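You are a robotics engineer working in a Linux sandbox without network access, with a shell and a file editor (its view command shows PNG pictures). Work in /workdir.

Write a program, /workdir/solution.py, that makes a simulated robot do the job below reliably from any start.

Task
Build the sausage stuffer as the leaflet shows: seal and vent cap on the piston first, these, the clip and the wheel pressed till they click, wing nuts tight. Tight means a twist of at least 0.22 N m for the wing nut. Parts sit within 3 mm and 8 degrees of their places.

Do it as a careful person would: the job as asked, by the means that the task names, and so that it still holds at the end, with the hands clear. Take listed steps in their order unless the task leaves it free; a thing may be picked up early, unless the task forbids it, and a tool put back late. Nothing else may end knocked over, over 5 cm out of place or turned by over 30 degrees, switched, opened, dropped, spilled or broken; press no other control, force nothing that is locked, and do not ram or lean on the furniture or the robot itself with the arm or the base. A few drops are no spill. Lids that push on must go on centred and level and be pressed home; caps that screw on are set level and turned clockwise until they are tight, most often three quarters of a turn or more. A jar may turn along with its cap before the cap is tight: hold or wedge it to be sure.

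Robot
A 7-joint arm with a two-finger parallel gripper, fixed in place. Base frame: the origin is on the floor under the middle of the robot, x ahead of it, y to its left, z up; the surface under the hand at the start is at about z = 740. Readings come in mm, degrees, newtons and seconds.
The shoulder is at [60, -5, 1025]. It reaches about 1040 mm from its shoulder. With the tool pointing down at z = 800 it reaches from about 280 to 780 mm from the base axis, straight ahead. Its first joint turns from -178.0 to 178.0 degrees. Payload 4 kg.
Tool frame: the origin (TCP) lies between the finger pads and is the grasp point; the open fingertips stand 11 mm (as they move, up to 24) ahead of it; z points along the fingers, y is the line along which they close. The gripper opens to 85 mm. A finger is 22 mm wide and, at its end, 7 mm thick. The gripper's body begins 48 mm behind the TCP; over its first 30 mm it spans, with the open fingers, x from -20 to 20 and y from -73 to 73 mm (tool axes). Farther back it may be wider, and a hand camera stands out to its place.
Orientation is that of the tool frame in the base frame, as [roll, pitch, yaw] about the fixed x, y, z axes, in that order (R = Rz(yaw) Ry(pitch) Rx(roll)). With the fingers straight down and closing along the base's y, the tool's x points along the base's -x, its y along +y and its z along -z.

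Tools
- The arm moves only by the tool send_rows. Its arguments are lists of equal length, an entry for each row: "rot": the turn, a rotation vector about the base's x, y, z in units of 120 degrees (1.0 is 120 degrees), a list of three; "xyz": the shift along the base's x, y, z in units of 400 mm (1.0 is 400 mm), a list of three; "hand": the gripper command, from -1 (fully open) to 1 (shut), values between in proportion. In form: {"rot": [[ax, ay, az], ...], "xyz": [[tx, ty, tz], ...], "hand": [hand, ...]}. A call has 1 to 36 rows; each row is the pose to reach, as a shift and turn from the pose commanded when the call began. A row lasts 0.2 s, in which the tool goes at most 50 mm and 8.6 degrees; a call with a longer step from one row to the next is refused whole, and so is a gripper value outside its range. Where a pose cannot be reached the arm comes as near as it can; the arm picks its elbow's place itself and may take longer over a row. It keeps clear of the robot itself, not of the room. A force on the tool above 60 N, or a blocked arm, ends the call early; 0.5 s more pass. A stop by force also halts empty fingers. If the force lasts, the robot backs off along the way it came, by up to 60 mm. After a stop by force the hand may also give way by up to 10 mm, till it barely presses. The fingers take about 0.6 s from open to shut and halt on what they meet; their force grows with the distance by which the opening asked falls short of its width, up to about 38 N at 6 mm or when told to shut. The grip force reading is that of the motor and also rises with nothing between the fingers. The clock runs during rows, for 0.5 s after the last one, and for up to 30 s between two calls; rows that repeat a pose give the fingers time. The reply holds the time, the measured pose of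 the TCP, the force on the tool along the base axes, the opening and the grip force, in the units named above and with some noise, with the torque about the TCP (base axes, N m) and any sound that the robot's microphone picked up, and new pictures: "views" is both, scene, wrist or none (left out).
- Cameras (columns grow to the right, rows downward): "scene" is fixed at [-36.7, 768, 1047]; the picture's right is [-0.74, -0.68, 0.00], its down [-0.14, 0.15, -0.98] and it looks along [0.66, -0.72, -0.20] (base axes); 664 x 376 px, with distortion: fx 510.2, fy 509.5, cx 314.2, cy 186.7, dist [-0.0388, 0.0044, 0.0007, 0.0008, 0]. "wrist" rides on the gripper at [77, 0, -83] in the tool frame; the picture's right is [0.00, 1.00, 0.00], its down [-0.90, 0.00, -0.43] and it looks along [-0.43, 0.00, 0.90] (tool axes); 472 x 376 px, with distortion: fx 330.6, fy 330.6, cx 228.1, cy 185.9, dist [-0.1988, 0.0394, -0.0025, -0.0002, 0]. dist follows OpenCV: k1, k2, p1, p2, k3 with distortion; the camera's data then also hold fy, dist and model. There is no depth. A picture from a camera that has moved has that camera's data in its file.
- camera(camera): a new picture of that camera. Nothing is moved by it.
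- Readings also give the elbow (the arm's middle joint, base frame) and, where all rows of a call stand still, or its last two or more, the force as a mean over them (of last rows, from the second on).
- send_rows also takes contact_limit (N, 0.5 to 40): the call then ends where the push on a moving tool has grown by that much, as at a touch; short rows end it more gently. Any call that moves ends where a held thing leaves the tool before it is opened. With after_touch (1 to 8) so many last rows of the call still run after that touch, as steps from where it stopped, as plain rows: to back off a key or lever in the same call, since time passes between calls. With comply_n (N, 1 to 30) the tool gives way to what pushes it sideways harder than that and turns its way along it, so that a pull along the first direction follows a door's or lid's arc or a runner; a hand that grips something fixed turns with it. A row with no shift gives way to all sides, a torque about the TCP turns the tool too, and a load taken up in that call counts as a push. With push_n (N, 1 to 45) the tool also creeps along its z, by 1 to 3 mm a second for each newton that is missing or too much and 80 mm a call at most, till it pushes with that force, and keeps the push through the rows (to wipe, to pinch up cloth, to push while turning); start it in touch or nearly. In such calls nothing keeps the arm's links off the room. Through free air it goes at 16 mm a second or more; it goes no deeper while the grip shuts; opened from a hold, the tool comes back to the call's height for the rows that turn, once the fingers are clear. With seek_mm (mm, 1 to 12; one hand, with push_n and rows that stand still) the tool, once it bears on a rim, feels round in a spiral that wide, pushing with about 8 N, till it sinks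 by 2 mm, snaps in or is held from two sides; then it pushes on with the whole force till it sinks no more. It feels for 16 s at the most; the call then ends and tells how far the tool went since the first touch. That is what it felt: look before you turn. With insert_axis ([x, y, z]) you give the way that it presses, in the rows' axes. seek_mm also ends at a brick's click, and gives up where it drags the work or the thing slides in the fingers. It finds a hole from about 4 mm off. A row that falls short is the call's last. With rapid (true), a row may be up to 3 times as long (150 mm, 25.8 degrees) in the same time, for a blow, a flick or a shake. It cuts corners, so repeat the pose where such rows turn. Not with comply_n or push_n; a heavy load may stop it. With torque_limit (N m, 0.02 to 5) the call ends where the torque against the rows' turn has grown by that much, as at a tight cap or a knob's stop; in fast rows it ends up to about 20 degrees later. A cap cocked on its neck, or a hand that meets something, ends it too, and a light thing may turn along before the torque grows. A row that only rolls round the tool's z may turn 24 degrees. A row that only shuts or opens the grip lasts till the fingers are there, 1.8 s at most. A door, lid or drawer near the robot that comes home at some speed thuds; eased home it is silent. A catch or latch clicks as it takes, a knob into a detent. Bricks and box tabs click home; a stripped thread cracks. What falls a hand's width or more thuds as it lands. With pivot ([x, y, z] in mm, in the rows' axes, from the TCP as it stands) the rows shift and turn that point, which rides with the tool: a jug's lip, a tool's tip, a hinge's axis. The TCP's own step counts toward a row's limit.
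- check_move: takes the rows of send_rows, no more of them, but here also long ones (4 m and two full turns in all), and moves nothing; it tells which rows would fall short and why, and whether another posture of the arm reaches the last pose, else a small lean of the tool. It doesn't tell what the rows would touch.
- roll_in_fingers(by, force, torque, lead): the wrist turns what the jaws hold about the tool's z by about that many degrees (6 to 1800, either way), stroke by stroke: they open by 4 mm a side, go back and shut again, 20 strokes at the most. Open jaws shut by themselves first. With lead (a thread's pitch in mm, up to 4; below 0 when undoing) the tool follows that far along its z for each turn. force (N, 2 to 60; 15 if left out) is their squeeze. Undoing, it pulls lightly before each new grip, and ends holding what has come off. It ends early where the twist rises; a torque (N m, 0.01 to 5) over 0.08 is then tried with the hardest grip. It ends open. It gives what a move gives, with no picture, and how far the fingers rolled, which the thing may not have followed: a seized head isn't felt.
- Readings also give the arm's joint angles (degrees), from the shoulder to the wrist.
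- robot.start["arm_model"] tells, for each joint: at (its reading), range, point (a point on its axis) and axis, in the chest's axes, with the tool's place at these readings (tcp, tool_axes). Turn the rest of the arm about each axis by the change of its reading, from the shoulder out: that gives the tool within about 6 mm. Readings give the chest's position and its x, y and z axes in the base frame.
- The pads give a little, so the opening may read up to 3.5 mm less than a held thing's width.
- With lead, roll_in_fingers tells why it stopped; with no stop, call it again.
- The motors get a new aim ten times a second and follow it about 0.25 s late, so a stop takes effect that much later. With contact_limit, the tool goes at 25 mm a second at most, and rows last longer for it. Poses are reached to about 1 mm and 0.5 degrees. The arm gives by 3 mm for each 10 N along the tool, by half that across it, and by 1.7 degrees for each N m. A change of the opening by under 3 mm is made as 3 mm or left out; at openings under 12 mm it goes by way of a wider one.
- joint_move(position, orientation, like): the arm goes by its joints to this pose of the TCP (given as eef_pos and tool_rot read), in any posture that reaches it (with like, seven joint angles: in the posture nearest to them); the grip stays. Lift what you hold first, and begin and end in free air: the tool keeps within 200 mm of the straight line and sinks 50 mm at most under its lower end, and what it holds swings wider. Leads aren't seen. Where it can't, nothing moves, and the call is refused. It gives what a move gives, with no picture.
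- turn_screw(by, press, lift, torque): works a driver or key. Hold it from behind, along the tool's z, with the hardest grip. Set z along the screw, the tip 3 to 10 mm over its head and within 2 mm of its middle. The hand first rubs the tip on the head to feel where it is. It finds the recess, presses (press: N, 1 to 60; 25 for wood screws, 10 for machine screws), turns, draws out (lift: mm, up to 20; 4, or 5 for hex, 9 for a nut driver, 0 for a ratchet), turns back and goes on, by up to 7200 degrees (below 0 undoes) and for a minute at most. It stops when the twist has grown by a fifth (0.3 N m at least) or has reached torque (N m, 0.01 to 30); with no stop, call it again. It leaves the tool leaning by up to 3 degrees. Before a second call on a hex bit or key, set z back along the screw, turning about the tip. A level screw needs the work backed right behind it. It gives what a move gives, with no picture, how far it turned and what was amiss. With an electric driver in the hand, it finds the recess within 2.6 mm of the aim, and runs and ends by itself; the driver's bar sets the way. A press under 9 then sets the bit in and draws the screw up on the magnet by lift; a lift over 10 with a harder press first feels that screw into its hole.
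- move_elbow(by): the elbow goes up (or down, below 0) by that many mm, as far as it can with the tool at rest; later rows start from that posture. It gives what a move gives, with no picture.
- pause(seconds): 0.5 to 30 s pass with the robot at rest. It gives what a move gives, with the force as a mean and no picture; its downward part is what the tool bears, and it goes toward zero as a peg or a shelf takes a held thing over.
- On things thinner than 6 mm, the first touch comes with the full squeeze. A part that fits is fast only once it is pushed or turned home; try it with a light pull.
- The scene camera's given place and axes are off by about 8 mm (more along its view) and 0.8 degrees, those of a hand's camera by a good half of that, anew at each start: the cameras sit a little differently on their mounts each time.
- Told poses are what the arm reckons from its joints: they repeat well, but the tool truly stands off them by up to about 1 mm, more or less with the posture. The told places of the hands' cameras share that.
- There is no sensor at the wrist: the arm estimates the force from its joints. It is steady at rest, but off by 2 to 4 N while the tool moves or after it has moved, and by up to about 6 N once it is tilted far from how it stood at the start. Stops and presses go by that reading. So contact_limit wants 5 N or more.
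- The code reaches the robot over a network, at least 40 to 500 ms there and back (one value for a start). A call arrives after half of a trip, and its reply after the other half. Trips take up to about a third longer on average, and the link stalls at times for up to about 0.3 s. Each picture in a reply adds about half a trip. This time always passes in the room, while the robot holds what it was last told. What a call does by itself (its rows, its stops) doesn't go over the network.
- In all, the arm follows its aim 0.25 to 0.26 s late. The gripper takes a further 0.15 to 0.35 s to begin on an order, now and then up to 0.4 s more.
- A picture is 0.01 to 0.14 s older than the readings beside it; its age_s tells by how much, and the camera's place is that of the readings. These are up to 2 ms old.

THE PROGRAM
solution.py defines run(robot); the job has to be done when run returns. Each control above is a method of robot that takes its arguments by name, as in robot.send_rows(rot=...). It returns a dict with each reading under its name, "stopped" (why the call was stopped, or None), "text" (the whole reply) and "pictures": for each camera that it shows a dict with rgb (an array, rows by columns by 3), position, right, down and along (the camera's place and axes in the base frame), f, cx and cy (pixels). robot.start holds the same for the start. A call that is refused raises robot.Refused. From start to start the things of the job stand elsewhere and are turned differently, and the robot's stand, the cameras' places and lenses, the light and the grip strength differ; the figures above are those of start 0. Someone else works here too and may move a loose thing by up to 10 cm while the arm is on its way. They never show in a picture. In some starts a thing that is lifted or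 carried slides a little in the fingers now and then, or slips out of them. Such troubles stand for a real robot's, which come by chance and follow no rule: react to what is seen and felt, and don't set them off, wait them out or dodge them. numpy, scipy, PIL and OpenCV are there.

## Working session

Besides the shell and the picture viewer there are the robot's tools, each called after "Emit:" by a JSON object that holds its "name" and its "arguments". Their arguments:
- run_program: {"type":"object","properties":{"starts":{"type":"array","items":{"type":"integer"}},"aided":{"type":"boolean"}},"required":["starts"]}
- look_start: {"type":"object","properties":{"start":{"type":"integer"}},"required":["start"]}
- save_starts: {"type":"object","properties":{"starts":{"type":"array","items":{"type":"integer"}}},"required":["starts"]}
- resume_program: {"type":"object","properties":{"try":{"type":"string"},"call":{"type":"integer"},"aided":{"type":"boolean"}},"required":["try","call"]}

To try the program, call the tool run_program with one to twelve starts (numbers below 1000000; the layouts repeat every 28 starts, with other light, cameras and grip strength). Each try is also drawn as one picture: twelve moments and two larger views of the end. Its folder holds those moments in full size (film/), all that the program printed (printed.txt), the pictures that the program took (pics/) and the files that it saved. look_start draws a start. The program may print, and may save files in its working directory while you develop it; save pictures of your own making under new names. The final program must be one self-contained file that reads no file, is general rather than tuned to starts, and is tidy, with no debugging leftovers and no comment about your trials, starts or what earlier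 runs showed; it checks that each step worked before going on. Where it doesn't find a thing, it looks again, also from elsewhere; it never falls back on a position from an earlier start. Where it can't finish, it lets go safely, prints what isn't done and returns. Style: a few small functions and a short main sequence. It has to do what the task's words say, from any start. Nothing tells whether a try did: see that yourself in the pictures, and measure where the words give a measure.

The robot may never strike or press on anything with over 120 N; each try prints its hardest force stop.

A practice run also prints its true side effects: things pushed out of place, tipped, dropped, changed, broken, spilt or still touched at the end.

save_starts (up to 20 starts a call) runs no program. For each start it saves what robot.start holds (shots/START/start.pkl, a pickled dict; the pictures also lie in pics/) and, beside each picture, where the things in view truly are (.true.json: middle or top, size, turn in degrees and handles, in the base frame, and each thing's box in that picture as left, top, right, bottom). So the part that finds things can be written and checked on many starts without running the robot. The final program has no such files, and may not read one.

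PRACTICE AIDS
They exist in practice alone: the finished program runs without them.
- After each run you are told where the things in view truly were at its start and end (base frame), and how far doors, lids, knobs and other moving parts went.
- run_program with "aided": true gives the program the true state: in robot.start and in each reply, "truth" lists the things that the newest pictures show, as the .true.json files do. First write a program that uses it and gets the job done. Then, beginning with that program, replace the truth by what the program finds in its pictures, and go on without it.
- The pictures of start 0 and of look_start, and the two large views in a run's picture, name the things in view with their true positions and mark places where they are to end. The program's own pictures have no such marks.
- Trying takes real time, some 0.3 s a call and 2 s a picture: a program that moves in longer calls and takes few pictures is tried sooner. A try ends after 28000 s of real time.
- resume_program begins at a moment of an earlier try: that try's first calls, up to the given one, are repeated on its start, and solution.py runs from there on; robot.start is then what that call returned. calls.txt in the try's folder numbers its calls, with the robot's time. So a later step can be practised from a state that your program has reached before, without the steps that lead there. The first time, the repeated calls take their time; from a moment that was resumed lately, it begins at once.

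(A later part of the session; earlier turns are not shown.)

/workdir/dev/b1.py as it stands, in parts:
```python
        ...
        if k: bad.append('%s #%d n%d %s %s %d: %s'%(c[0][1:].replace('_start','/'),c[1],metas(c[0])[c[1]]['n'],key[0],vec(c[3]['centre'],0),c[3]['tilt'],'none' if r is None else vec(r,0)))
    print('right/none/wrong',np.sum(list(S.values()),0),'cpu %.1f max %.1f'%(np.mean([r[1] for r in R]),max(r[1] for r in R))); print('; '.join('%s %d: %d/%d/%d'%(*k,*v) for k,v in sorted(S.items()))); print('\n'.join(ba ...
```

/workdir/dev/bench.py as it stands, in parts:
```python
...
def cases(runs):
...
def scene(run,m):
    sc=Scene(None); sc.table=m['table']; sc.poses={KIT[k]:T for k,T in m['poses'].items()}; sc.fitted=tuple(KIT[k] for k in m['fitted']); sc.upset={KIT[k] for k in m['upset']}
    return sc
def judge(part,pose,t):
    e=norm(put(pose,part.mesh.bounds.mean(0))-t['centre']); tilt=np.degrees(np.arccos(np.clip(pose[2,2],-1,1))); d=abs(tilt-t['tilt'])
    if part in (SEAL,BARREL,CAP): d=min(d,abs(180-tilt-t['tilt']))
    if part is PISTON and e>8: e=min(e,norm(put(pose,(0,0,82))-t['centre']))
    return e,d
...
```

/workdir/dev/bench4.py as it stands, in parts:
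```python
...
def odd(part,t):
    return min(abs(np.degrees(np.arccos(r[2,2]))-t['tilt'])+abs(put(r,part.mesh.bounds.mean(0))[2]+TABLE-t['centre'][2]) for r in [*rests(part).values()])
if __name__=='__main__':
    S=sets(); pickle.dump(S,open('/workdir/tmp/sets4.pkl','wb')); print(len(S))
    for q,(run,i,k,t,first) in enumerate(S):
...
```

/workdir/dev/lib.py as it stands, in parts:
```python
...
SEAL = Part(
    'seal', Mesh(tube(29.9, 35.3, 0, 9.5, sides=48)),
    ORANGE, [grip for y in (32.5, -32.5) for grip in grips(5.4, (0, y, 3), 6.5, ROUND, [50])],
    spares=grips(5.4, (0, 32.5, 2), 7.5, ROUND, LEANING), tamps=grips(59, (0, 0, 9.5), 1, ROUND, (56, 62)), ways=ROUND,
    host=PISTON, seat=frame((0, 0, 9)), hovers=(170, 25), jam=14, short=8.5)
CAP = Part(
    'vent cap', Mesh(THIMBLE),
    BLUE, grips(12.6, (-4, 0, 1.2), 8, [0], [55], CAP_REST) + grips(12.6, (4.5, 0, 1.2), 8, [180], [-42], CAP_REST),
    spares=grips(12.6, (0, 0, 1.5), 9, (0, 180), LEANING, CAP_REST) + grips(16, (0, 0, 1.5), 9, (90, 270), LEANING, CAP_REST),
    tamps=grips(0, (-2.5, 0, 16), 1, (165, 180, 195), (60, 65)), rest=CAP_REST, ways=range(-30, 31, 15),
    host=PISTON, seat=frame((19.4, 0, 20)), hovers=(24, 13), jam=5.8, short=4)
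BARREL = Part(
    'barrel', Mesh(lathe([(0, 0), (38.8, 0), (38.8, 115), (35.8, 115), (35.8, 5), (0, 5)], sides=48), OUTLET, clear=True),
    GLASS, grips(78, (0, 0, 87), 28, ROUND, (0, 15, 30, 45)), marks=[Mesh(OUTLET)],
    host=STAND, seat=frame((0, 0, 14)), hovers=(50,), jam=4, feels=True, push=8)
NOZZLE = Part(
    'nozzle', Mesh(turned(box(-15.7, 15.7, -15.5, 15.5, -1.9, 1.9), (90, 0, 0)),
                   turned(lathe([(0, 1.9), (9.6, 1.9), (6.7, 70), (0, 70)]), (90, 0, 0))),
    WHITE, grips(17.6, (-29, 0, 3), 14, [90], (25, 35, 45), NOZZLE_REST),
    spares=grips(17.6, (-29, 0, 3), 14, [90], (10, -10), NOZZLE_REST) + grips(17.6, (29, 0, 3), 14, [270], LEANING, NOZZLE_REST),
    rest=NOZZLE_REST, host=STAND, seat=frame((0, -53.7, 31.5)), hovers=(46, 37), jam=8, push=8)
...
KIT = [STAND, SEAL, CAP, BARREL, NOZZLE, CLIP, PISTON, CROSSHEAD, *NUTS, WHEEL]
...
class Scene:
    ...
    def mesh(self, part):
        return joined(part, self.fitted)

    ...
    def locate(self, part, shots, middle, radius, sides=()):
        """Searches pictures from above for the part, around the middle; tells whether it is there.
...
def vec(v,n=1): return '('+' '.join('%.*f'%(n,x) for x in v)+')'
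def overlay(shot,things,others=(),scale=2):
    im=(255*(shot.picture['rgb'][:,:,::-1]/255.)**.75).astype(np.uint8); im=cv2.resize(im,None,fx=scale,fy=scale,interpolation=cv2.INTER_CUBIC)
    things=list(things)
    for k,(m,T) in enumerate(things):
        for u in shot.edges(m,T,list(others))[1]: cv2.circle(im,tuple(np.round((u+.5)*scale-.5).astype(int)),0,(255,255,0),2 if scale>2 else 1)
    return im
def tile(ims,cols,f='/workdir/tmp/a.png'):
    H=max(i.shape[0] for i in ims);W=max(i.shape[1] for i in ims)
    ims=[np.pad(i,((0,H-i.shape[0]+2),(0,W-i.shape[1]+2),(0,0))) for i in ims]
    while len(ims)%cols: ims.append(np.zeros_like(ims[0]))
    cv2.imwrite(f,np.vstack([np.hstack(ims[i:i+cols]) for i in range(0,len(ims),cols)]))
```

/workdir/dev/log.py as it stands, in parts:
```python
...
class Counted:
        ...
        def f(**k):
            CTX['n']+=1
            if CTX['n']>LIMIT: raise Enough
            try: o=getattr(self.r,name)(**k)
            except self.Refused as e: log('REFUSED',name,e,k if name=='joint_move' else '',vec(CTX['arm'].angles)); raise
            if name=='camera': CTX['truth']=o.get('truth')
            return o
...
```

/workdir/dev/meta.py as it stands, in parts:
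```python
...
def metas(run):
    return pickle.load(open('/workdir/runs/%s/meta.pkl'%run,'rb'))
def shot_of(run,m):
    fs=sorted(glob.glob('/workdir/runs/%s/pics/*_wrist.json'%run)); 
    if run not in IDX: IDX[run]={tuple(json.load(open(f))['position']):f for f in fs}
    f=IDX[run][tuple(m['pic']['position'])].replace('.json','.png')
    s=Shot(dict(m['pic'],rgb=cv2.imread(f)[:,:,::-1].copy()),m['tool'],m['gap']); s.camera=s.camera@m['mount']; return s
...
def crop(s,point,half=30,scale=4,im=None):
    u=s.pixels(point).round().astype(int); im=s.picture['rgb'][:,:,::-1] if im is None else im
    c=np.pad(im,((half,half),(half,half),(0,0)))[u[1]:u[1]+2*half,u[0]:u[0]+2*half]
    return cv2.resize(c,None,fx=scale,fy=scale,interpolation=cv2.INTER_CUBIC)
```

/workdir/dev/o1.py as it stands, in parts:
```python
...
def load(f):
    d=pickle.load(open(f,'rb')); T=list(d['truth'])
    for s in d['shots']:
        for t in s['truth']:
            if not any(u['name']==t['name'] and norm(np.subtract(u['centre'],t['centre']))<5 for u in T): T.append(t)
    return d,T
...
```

Emit:
{"name": "run_program", "arguments": {"starts": [0,4,6,9,11,14,18,21], "aided": true}}

```text
start 0: the program ran to its end; ended at 677 s after 338 calls; force stops 0; side effects: none; picture: runs/051_start0/film.png
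truly, at the start (base frame, mm): stuffer stand middle [606.0, 194.0, 824.0], turned -89.0 degrees; stuffer barrel middle [619.0, 444.0, 797.0], turned 85.0 degrees; stuffing nozzle middle [432.0, 255.0, 751.0], turned -78.0 degrees; stuffer piston middle [647.0, 24.0, 822.0], turned -140.0 degrees; stuffer crosshead middle [460.0, -1.0, 751.0], turned -132.0 degrees; nozzle clip middle [374.0, 342.0, 748.0], turned 55.0 degrees; piston seal middle [530.0, 352.0, 745.0], turned -66.0 degrees; vent cap middle [535.0, -75.0, 746.0], turned -151.0 degrees; wing nut middle [432.0, 155.0, 750.0], turned 88.0 degrees; wing nut middle [376.0, 202.0, 750.0], turned -103.0 degrees; hand wheel middle [567.0, -19.0, 752.0], turned 125.0 degrees; yellow sprouting tier middle [466.0, -240.0, 761.0], turned 61.0 degrees; orange sprouting tier middle [641.0, -264.0, 761.0], turned 11.0 degrees; siphon cap middle [488.0, -378.0, 751.0], turned -89.0 degrees; wooden lid knob middle [418.0, -394.0, 754.0], turned -89.0 degrees
truly, at the end (base frame, mm): stuffer stand middle [606.0, 194.0, 824.0], turned -89.0 degrees; stuffer barrel middle [619.0, 444.0, 797.0], turned 85.0 degrees; stuffing nozzle middle [500.0, 178.0, 751.0], turned -120.0 degrees; stuffer piston middle [647.0, 24.0, 822.0], turned -140.0 degrees; stuffer crosshead middle [610.0, -17.0, 754.0], turned 95.0 degrees; nozzle clip middle [563.0, 6.0, 748.0], turned -78.0 degrees; piston seal middle [547.0, 275.0, 754.0], turned -139.0 degrees; vent cap middle [572.0, -105.0, 746.0], turned -54.0 degrees; wing nut middle [549.0, 163.0, 764.0], turned -54.0 degrees; wing nut middle [376.0, 202.0, 750.0], turned -103.0 degrees; hand wheel middle [531.0, -18.0, 752.0], turned 126.0 degrees; orange sprouting tier middle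 [641.0, -264.0, 761.0], turned 11.0 degrees; yellow sprouting tier middle [466.0, -240.0, 761.0], turned 61.0 degrees; sprouter catch bowl middle [614.0, -436.0, 765.0], turned -89.0 degrees; wooden lid knob middle [418.0, -394.0, 754.0], turned -89.0 degrees; siphon cap middle [489.0, -438.0, 751.0], turned -89.0 degrees
nozzle on stand tilt 90 (500 178 751); wing nut on stand tilt 0 (549 163 764); seal on stand tilt 15 (547 275 754); crosshead on wheel tilt 90 (610 -17 754); clip on wheel tilt 90 (563 6 748); vent cap on wheel tilt 90 (572 -105 746);

start 4: the program ran to its end; ended at 610 s after 289 calls; force stops 0; side effects: none; picture: runs/051_start4/film.png
truly, at the start (base frame, mm): stuffer stand middle [537.0, 257.0, 824.0], turned -85.0 degrees; stuffer barrel middle [559.0, 513.0, 797.0], turned -140.0 degrees; stuffing nozzle middle [395.0, 337.0, 751.0], turned -88.0 degrees; stuffer piston middle [469.0, 30.0, 822.0], turned 25.0 degrees; stuffer crosshead middle [371.0, 69.0, 751.0], turned -119.0 degrees; nozzle clip middle [363.0, 397.0, 748.0], turned 48.0 degrees; piston seal middle [481.0, 440.0, 745.0], turned 13.0 degrees; vent cap middle [630.0, 77.0, 746.0], turned -150.0 degrees; wing nut middle [312.0, 507.0, 750.0], turned 105.0 degrees; wing nut middle [303.0, 237.0, 750.0], turned 54.0 degrees; hand wheel middle [320.0, -68.0, 752.0], turned 98.0 degrees; yellow sprouting tier middle [395.0, -169.0, 761.0], turned 61.0 degrees; orange sprouting tier middle [571.0, -194.0, 761.0], turned 11.0 degrees; siphon cap middle [417.0, -308.0, 751.0], turned -89.0 degrees; wooden lid knob middle [348.0, -324.0, 754.0], turned -89.0 degrees; siphon cap middle [418.0, -368.0, 751.0], turned -89.0 degrees
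truly, at the end (base frame, mm): stuffer stand middle [537.0, 257.0, 824.0], turned -85.0 degrees; stuffer barrel middle [597.0, 468.0, 797.0], turned -143.0 degrees; stuffing nozzle middle [414.0, 276.0, 751.0], turned -58.0 degrees; stuffer piston middle [469.0, 30.0, 822.0], turned 25.0 degrees; stuffer crosshead middle [401.0, 373.0, 751.0], turned 46.0 degrees; nozzle clip middle [464.0, 286.0, 748.0], turned -83.0 degrees; piston seal middle [489.0, 439.0, 745.0], turned 16.0 degrees; vent cap middle [515.0, 230.0, 773.0], turned -147.0 degrees; wing nut middle [312.0, 507.0, 750.0], turned 105.0 degrees; wing nut middle [309.0, 43.0, 747.0], turned 27.0 degrees; hand wheel middle [485.0, 447.0, 752.0], turned -60.0 degrees; leaflet middle [783.0, 268.0, 873.0], turned -89.0 degrees
wing nut on crosshead tilt 98 (309 43 747); crosshead on clip tilt 0 (401 373 751); clip on stand tilt 90 (464 286 748); wheel on seal tilt 0 (485 447 752); vent cap on stand tilt 89 (515 230 773); seal no grip

start 6: the program ran to its end; ended at 556 s after 262 calls; force stops 0; side effects: none; picture: runs/051_start6/film.png
truly, at the start (base frame, mm): stuffer stand middle [598.0, 317.0, 824.0], turned -117.0 degrees; stuffer barrel middle [643.0, 524.0, 797.0], turned -48.0 degrees; stuffing nozzle middle [445.0, 473.0, 751.0], turned -71.0 degrees; stuffer piston middle [654.0, 154.0, 822.0], turned -134.0 degrees; stuffer crosshead middle [536.0, 122.0, 751.0], turned -77.0 degrees; nozzle clip middle [420.0, 588.0, 748.0], turned -108.0 degrees; piston seal middle [561.0, 614.0, 745.0], turned -19.0 degrees; vent cap middle [419.0, 216.0, 746.0], turned -156.0 degrees; wing nut middle [484.0, 547.0, 750.0], turned 9.0 degrees; wing nut middle [583.0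, 14.0, 750.0], turned -166.0 degrees; hand wheel middle [403.0, 292.0, 752.0], turned -169.0 degrees
truly, at the end (base frame, mm): stuffer stand middle [598.0, 317.0, 824.0], turned -117.0 degrees; stuffer barrel middle [643.0, 524.0, 797.0], turned -48.0 degrees; stuffing nozzle middle [448.0, 465.0, 751.0], turned -85.0 degrees; stuffer piston middle [654.0, 154.0, 822.0], turned -134.0 degrees; stuffer crosshead middle [430.0, 493.0, 751.0], turned 21.0 degrees; nozzle clip middle [448.0, 431.0, 748.0], turned -171.0 degrees; piston seal middle [576.0, 362.0, 768.0], turned -115.0 degrees; vent cap middle [452.0, 311.0, 746.0], turned -174.0 degrees; wing nut middle [487.0, 560.0, 750.0], turned -7.0 degrees; wing nut middle [583.0, 14.0, 750.0], turned -166.0 degrees; hand wheel middle [727.0, 295.0, 752.0], turned 136.0 degrees; yellow sprouting tier middle [466.0, -98.0, 761.0], turned 61.0 degrees; orange sprouting tier middle [641.0, -123.0, 761.0], turned 11.0 degrees; wooden lid knob middle [418.0, -253.0, 754.0], turned -89.0 degrees
wheel on stand tilt 180 (727 295 752); crosshead on nozzle tilt 0 (430 493 751); seal on stand tilt 16 (576 362 768); nozzle no grip
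clip on nozzle tilt 0 (448 431 748); vent cap not taken the vent cap is not where it was

start 9: the program ran to its end; ended at 687 s after 350 calls; force stops 0; side effects: none; picture: runs/051_start9/film.png
truly, at the start (base frame, mm): stuffer stand middle [641.0, 300.0, 824.0], turned -89.0 degrees; stuffer barrel middle [736.0, 548.0, 797.0], turned -129.0 degrees; stuffing nozzle middle [542.0, 444.0, 751.0], turned -89.0 degrees; stuffer piston middle [566.0, 84.0, 822.0], turned -48.0 degrees; stuffer crosshead middle [481.0, 142.0, 751.0], turned -114.0 degrees; nozzle clip middle [451.0, 481.0, 748.0], turned 115.0 degrees; piston seal middle [491.0, 564.0, 745.0], turned 92.0 degrees; vent cap middle [770.0, 71.0, 746.0], turned 143.0 degrees; wing nut middle [455.0, 259.0, 750.0], turned 47.0 degrees; wing nut middle [398.0, 178.0, 750.0], turned -14.0 degrees; hand wheel middle [638.0, 31.0, 752.0], turned 48.0 degrees
truly, at the end (base frame, mm): stuffer stand middle [641.0, 300.0, 824.0], turned -89.0 degrees; stuffer barrel middle [736.0, 548.0, 797.0], turned -129.0 degrees; stuffing nozzle middle [520.0, 326.0, 751.0], turned -72.0 degrees; stuffer piston middle [566.0, 84.0, 822.0], turned -48.0 degrees; stuffer crosshead middle [557.0, 328.0, 779.0], turned -59.0 degrees; nozzle clip middle [549.0, 222.0, 748.0], turned 75.0 degrees; piston seal middle [614.0, 207.0, 756.0], turned 166.0 degrees; vent cap middle [617.0, 199.0, 746.0], turned 102.0 degrees; wing nut middle [598.0, 365.0, 764.0], turned 31.0 degrees; wing nut middle [398.0, 178.0, 750.0], turned -14.0 degrees; hand wheel middle [638.0, 31.0, 752.0], turned 48.0 degrees; leaflet middle [889.0, 304.0, 873.0], turned -89.0 degrees; orange sprouting tier middle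 [677.0, -158.0, 761.0], turned 11.0 degrees
seal on clip tilt 15 (440 523 754); wing nut on stand tilt 0 (598 365 764); clip on stand tilt 90 (549 222 748); nozzle on stand tilt 90 (522 344 751); crosshead on stand tilt 24 (557 328 779); vent cap on stand tilt 90 (617 199 746);

start 11: the program ran to its end; ended at 581 s after 261 calls; force stops 0; side effects: none; picture: runs/051_start11/film.png
truly, at the start (base frame, mm): stuffer stand middle [601.0, 199.0, 824.0], turned -107.0 degrees; stuffer barrel middle [636.0, 439.0, 797.0], turned 137.0 degrees; stuffing nozzle middle [436.0, 134.0, 751.0], turned -91.0 degrees; stuffer piston middle [654.0, 31.0, 822.0], turned -140.0 degrees; stuffer crosshead middle [488.0, -21.0, 751.0], turned -122.0 degrees; nozzle clip middle [525.0, 381.0, 748.0], turned 175.0 degrees; piston seal middle [458.0, 315.0, 745.0], turned -53.0 degrees; vent cap middle [381.0, -147.0, 746.0], turned 116.0 degrees; wing nut middle [383.0, 397.0, 750.0], turned 135.0 degrees; wing nut middle [378.0, 21.0, 750.0], turned 113.0 degrees; hand wheel middle [753.0, -82.0, 752.0], turned 52.0 degrees; leaflet middle [854.0, 197.0, 873.0], turned -89.0 degrees
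truly, at the end (base frame, mm): stuffer stand middle [601.0, 199.0, 824.0], turned -107.0 degrees; stuffer barrel middle [636.0, 439.0, 797.0], turned 137.0 degrees; stuffing nozzle middle [722.0, 39.0, 751.0], turned -8.0 degrees; stuffer piston middle [654.0, 31.0, 822.0], turned -140.0 degrees; stuffer crosshead middle [488.0, -21.0, 751.0], turned -122.0 degrees; nozzle clip middle [493.0, 184.0, 748.0], turned -93.0 degrees; piston seal middle [458.0, 315.0, 745.0], turned -53.0 degrees; vent cap middle [467.0, 133.0, 746.0], turned 97.0 degrees; wing nut middle [383.0, 397.0, 750.0], turned 135.0 degrees; wing nut middle [382.0, -65.0, 750.0], turned 133.0 degrees; hand wheel middle [520.0, -32.0, 756.0], turned -68.0 degrees; leaflet middle [854.0, 197.0, 873.0], turned -89.0 degrees; yellow sprouting tier middle [466.0, -240.0, 761.0], turned 61.0 degrees; orange sprouting tier middle [641.0, -264.0, 761.0], turned 11.0 degrees
wing nut not taken the wing nut is not where it was
clip on stand tilt 180 (493 184 748); wheel on crosshead tilt 37 (520 -32 756); nozzle on piston tilt 8 (722 39 751); crosshead no grip
vent cap on stand tilt 90 (467 133 746);

start 14: the program ran to its end; ended at 737 s after 351 calls; force stops 0; side effects: none; picture: runs/051_start14/film.png
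truly, at the start (base frame, mm): stuffer stand middle [610.0, 423.0, 824.0], turned -71.0 degrees; stuffer barrel middle [593.0, 664.0, 797.0], turned 161.0 degrees; stuffing nozzle middle [423.0, 405.0, 751.0], turned -109.0 degrees; stuffer piston middle [619.0, 216.0, 822.0], turned -145.0 degrees; stuffer crosshead middle [478.0, 193.0, 751.0], turned -5.0 degrees; nozzle clip middle [388.0, 587.0, 748.0], turned -42.0 degrees; piston seal middle [428.0, 686.0, 745.0], turned -139.0 degrees; vent cap middle [548.0, 291.0, 746.0], turned 12.0 degrees; wing nut middle [484.0, 563.0, 750.0], turned 158.0 degrees; wing nut middle [727.0, 182.0, 750.0], turned -83.0 degrees; hand wheel middle [679.0, 137.0, 752.0], turned -127.0 degrees; yellow sprouting tier middle [466.0, -28.0, 761.0], turned 61.0 degrees; orange sprouting tier middle [641.0, -52.0, 761.0], turned 11.0 degrees
truly, at the end (base frame, mm): stuffer stand middle [610.0, 423.0, 824.0], turned -71.0 degrees; stuffer barrel middle [593.0, 664.0, 797.0], turned 161.0 degrees; stuffing nozzle middle [600.0, 319.0, 758.0], turned -34.0 degrees; stuffer piston middle [619.0, 216.0, 822.0], turned -145.0 degrees; stuffer crosshead middle [596.0, 276.0, 751.0], turned 41.0 degrees; nozzle clip middle [518.0, 456.0, 757.0], turned 26.0 degrees; piston seal middle [562.0, 377.0, 764.0], turned -136.0 degrees; vent cap middle [596.0, 276.0, 748.0], turned 115.0 degrees; wing nut middle [484.0, 563.0, 750.0], turned 158.0 degrees; wing nut middle [727.0, 182.0, 750.0], turned -83.0 degrees; hand wheel middle [512.0, 148.0, 756.0], turned -62.0 degrees; leaflet middle [853.0, 410.0, 873.0], turned -89.0 degrees; orange sprouting tier middle [641.0, -52.0, 761.0], turned 11.0 degrees; yellow sprouting tier middle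 [466.0, -28.0, 761.0], turned 61.0 degrees
nozzle on stand tilt 20 (600 319 758); clip on stand tilt 159 (518 456 757); vent cap on crosshead tilt 157 (479 192 765); wheel on crosshead tilt 4 (507 163 753); seal on stand tilt 16 (562 377 764); crosshead on piston tilt 0 (596 276 751);

start 18: the program ran to its end; ended at 525 s after 250 calls; force stops 0; side effects: none; picture: runs/051_start18/film.png
truly, at the start (base frame, mm): stuffer stand middle [535.0, 335.0, 824.0], turned -89.0 degrees; stuffer barrel middle [582.0, 550.0, 797.0], turned 58.0 degrees; stuffing nozzle middle [380.0, 411.0, 751.0], turned -80.0 degrees; stuffer piston middle [576.0, 176.0, 822.0], turned -149.0 degrees; stuffer crosshead middle [404.0, 175.0, 751.0], turned -147.0 degrees; nozzle clip middle [327.0, 235.0, 748.0], turned 19.0 degrees; piston seal middle [437.0, 563.0, 745.0], turned -135.0 degrees; vent cap middle [358.0, 326.0, 746.0], turned 94.0 degrees; wing nut middle [504.0, -1.0, 750.0], turned -14.0 degrees; wing nut middle [390.0, 274.0, 750.0], turned -50.0 degrees; hand wheel middle [463.0, 55.0, 752.0], turned 52.0 degrees; yellow sprouting tier middle [395.0, -98.0, 761.0], turned 61.0 degrees; orange sprouting tier middle [571.0, -123.0, 761.0], turned 11.0 degrees
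truly, at the end (base frame, mm): stuffer stand middle [535.0, 335.0, 824.0], turned -89.0 degrees; stuffer barrel middle [582.0, 550.0, 797.0], turned 58.0 degrees; stuffing nozzle middle [548.0, 122.0, 751.0], turned 123.0 degrees; stuffer piston middle [576.0, 176.0, 822.0], turned -149.0 degrees; stuffer crosshead middle [354.0, 281.0, 751.0], turned 129.0 degrees; nozzle clip middle [443.0, 285.0, 748.0], turned -15.0 degrees; piston seal middle [437.0, 563.0, 745.0], turned -135.0 degrees; vent cap middle [358.0, 326.0, 746.0], turned 94.0 degrees; wing nut middle [504.0, -1.0, 750.0], turned -14.0 degrees; wing nut middle [433.0, 252.0, 747.0], turned -157.0 degrees; hand wheel middle [425.0, 552.0, 756.0], turned -47.0 degrees; leaflet middle [783.0, 339.0, 873.0], turned -89.0 degrees; yellow sprouting tier middle [395.0, -98.0, 761.0], turned 61.0 degrees
nozzle on wheel tilt 90 (548 122 751); crosshead on clip tilt 180 (354 281 751); wing nut not taken the wing nut is not where it was
wheel on seal tilt 38 (425 552 756); seal no grip
clip on stand tilt 180 (443 285 748);

start 21: the program ran to its end; ended at 648 s after 307 calls; force stops 0; side effects: none; picture: runs/051_start21/film.png
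truly, at the start (base frame, mm): stuffer stand middle [617.0, 307.0, 824.0], turned -81.0 degrees; stuffer barrel middle [639.0, 579.0, 797.0], turned 147.0 degrees; stuffing nozzle middle [422.0, 441.0, 751.0], turned -100.0 degrees; stuffer piston middle [688.0, 62.0, 822.0], turned -162.0 degrees; stuffer crosshead middle [530.0, 170.0, 751.0], turned -33.0 degrees; nozzle clip middle [385.0, 324.0, 748.0], turned -57.0 degrees; piston seal middle [525.0, 494.0, 745.0], turned -54.0 degrees; vent cap middle [512.0, 102.0, 746.0], turned 70.0 degrees; wing nut middle [448.0, 276.0, 750.0], turned -8.0 degrees; wing nut middle [465.0, 84.0, 750.0], turned -33.0 degrees; hand wheel middle [381.0, 36.0, 752.0], turned 162.0 degrees
truly, at the end (base frame, mm): stuffer stand middle [617.0, 307.0, 824.0], turned -81.0 degrees; stuffer barrel middle [639.0, 579.0, 797.0], turned 147.0 degrees; stuffing nozzle middle [422.0, 441.0, 751.0], turned -100.0 degrees; stuffer piston middle [688.0, 62.0, 822.0], turned -162.0 degrees; stuffer crosshead middle [529.0, 170.0, 751.0], turned -33.0 degrees; nozzle clip middle [413.0, 438.0, 755.0], turned -113.0 degrees; piston seal middle [566.0, 298.0, 763.0], turned -69.0 degrees; vent cap middle [530.0, 170.0, 748.0], turned -10.0 degrees; wing nut middle [670.0, 272.0, 764.0], turned -112.0 degrees; wing nut middle [465.0, 84.0, 750.0], turned -33.0 degrees; hand wheel middle [510.0, 189.0, 770.0], turned 47.0 degrees; leaflet middle [853.0, 339.0, 873.0], turned -89.0 degrees
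wing nut on stand tilt 0 (670 272 764); vent cap on crosshead tilt 180 (530 170 748); clip on nozzle tilt 14 (413 438 755); crosshead no grip
wheel on crosshead tilt 37 (510 189 770); seal on stand tilt 23 (566 298 763);
```

```bash
cd /workdir/dev; export OMP_NUM_THREADS=1 OPENBLAS_NUM_THREADS=1; cat > b5.py <<'E'
# b5.py [patch] [odd|all] [names]: the four-view search
from bench4 import *
import warnings; warnings.filterwarnings('ignore')
from multiprocessing import Pool
exec(open(sys.argv[1]).read()) if len(sys.argv)>1 and sys.argv[1]!='-' else 0
C=[(f.split('/')[-2],*c) for f in sorted(glob.glob('/workdir/runs/05*/cases.pkl')) for c in pickle.load(open(f,'rb')) if c[2]]
C+=[c[:4] for j,c in enumerate(pickle.load(open('/workdir/tmp/sets4.pkl','rb'))) if c[3]['centre'][2]>700 and (odd(KIT[c[2]],c[3])>5 or j%4==0)]
def isodd(c):
    p,t=KIT[c[2]],c[3]
    return odd(p,t)>5 and not(p is NOZZLE and t['centre'][2]==751 or p is CAP and t['centre'][2]==748 or p is SEAL and t['centre'][2]==745)
if len(sys.argv)>2 and sys.argv[2]!='all': C=[c for c in C if isodd(c)==(sys.argv[2]=='odd')]
if len(sys.argv)>3: C=[c for c in C if KIT[c[2]].name in sys.argv[3].split(',')]
def setup(c):
    run,i,k,t=c; M=metas(run); sc=scene(run,M[i]); part=KIT[k]; sc.upset.add(part); sc.poses.pop(part,None); return sc,part,[shot_of(run,m) for m in M[i:i+4]]
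def verdict(part,pose,t):
    e,d=judge(part,pose,t)
    if part is NOZZLE and t['tilt']==90 and d>70: d=abs(d-82)
    if part is BARREL: e=max(0,e-9)
    return e,d
def one(c):
    sc,part,S=setup(c); t=c[3]; t0=time.process_time(); mid=np.array(t['centre'])+(30,-20,0); np.random.seed(0)
    a=sc.locate(part,S[:1],mid,130); ra=verdict(part,sc.poses[part],t) if a else None
    b=sc.locate(part,S[:1],mid,130,S[1:]); rb=verdict(part,sc.poses[part],t) if b else None
    return ra,rb,time.process_time()-t0,sc.poses.get(part)
if __name__=='__main__':
    cv2.setNumThreads(1); R=Pool(2).map(one,C,1); n=[0,0,0,0]; ims=[]
    for c,(ra,rb,dt,pose) in zip(C,R):
        ok=rb is not None and rb[0]<4 and rb[1]<10; n[0]+=ok; n[1]+=rb is None; n[2]+=rb is not None and not ok; n[3]+=ra is None or ra[0]>40
        if not ok or ra is None or ra[0]>40:
            print(c[0][1:].replace('_start','/'),c[1],KIT[c[2]].name,c[3]['centre'][2],c[3]['tilt'],ra and vec(ra,0),rb and vec(rb,0))
            if not ok:
                sc,part,S=setup(c)
                for s in S[0],S[1]: ims.append(crop(s,np.array(c[3]['centre']),95,1,overlay(s,[(sc.mesh(part),pose)] if pose is not None else [],scale=1)))
    print('right/none/wrong/first-missed',n,'cpu %.1f max %.1f'%(np.mean([r[2] for r in R]),max(r[2] for r in R)))
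    if ims: tile(ims[:48],8)
E
time python3 b5.py - all
```

```text
Still running in the background as job /tmp/bash_jobs.1000/48dfc3be868a (pid 11829).
```

View /workdir/tmp/a.png

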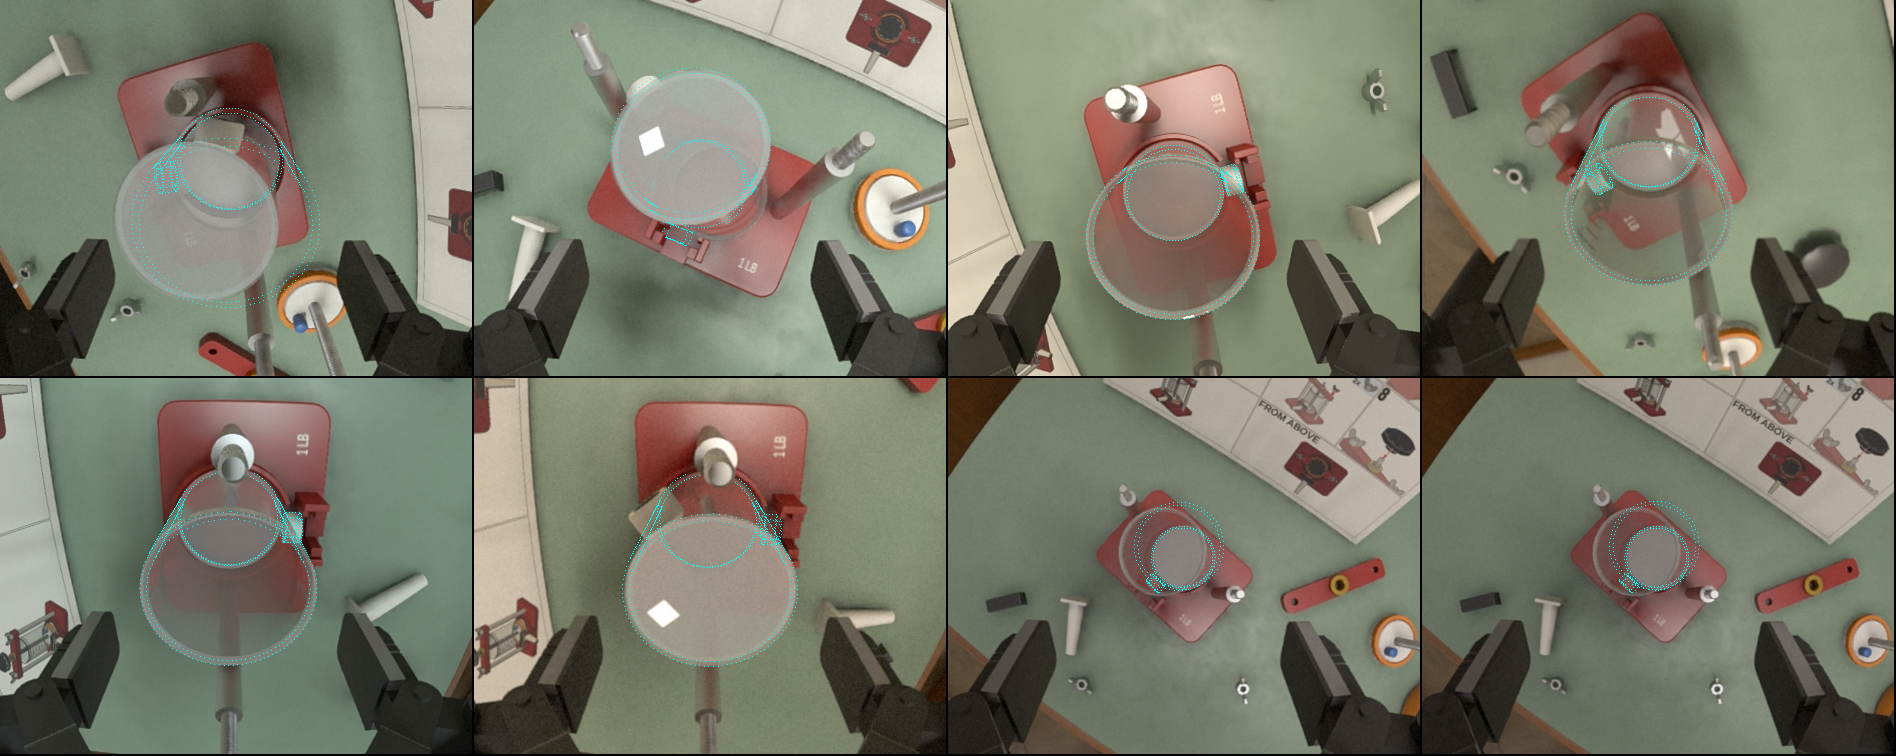

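```bash
cd /workdir; ls; cat /tmp/bash_jobs.1000/48dfc3be868a/stdout; cat /tmp/bash_jobs.1000/48dfc3be868a/rc; wc -l src/*
```

```text
__pycache__
build.sh
dev
embed.sh
old
pics
res.sh
runs
shots
solution.py
src
start0
tmp
  148 src/a_geometry.py
  191 src/b_robot.py
  198 src/c_parts.py
  182 src/d_vision.py
   63 src/e_search.py
   99 src/f_plan.py
  200 src/g_scene.py
  275 src/h_fitter.py
   26 src/i_main.py
 1382 totalcat: /tmp/bash_jobs.1000/48dfc3be868a/rc: No such file or directory
```

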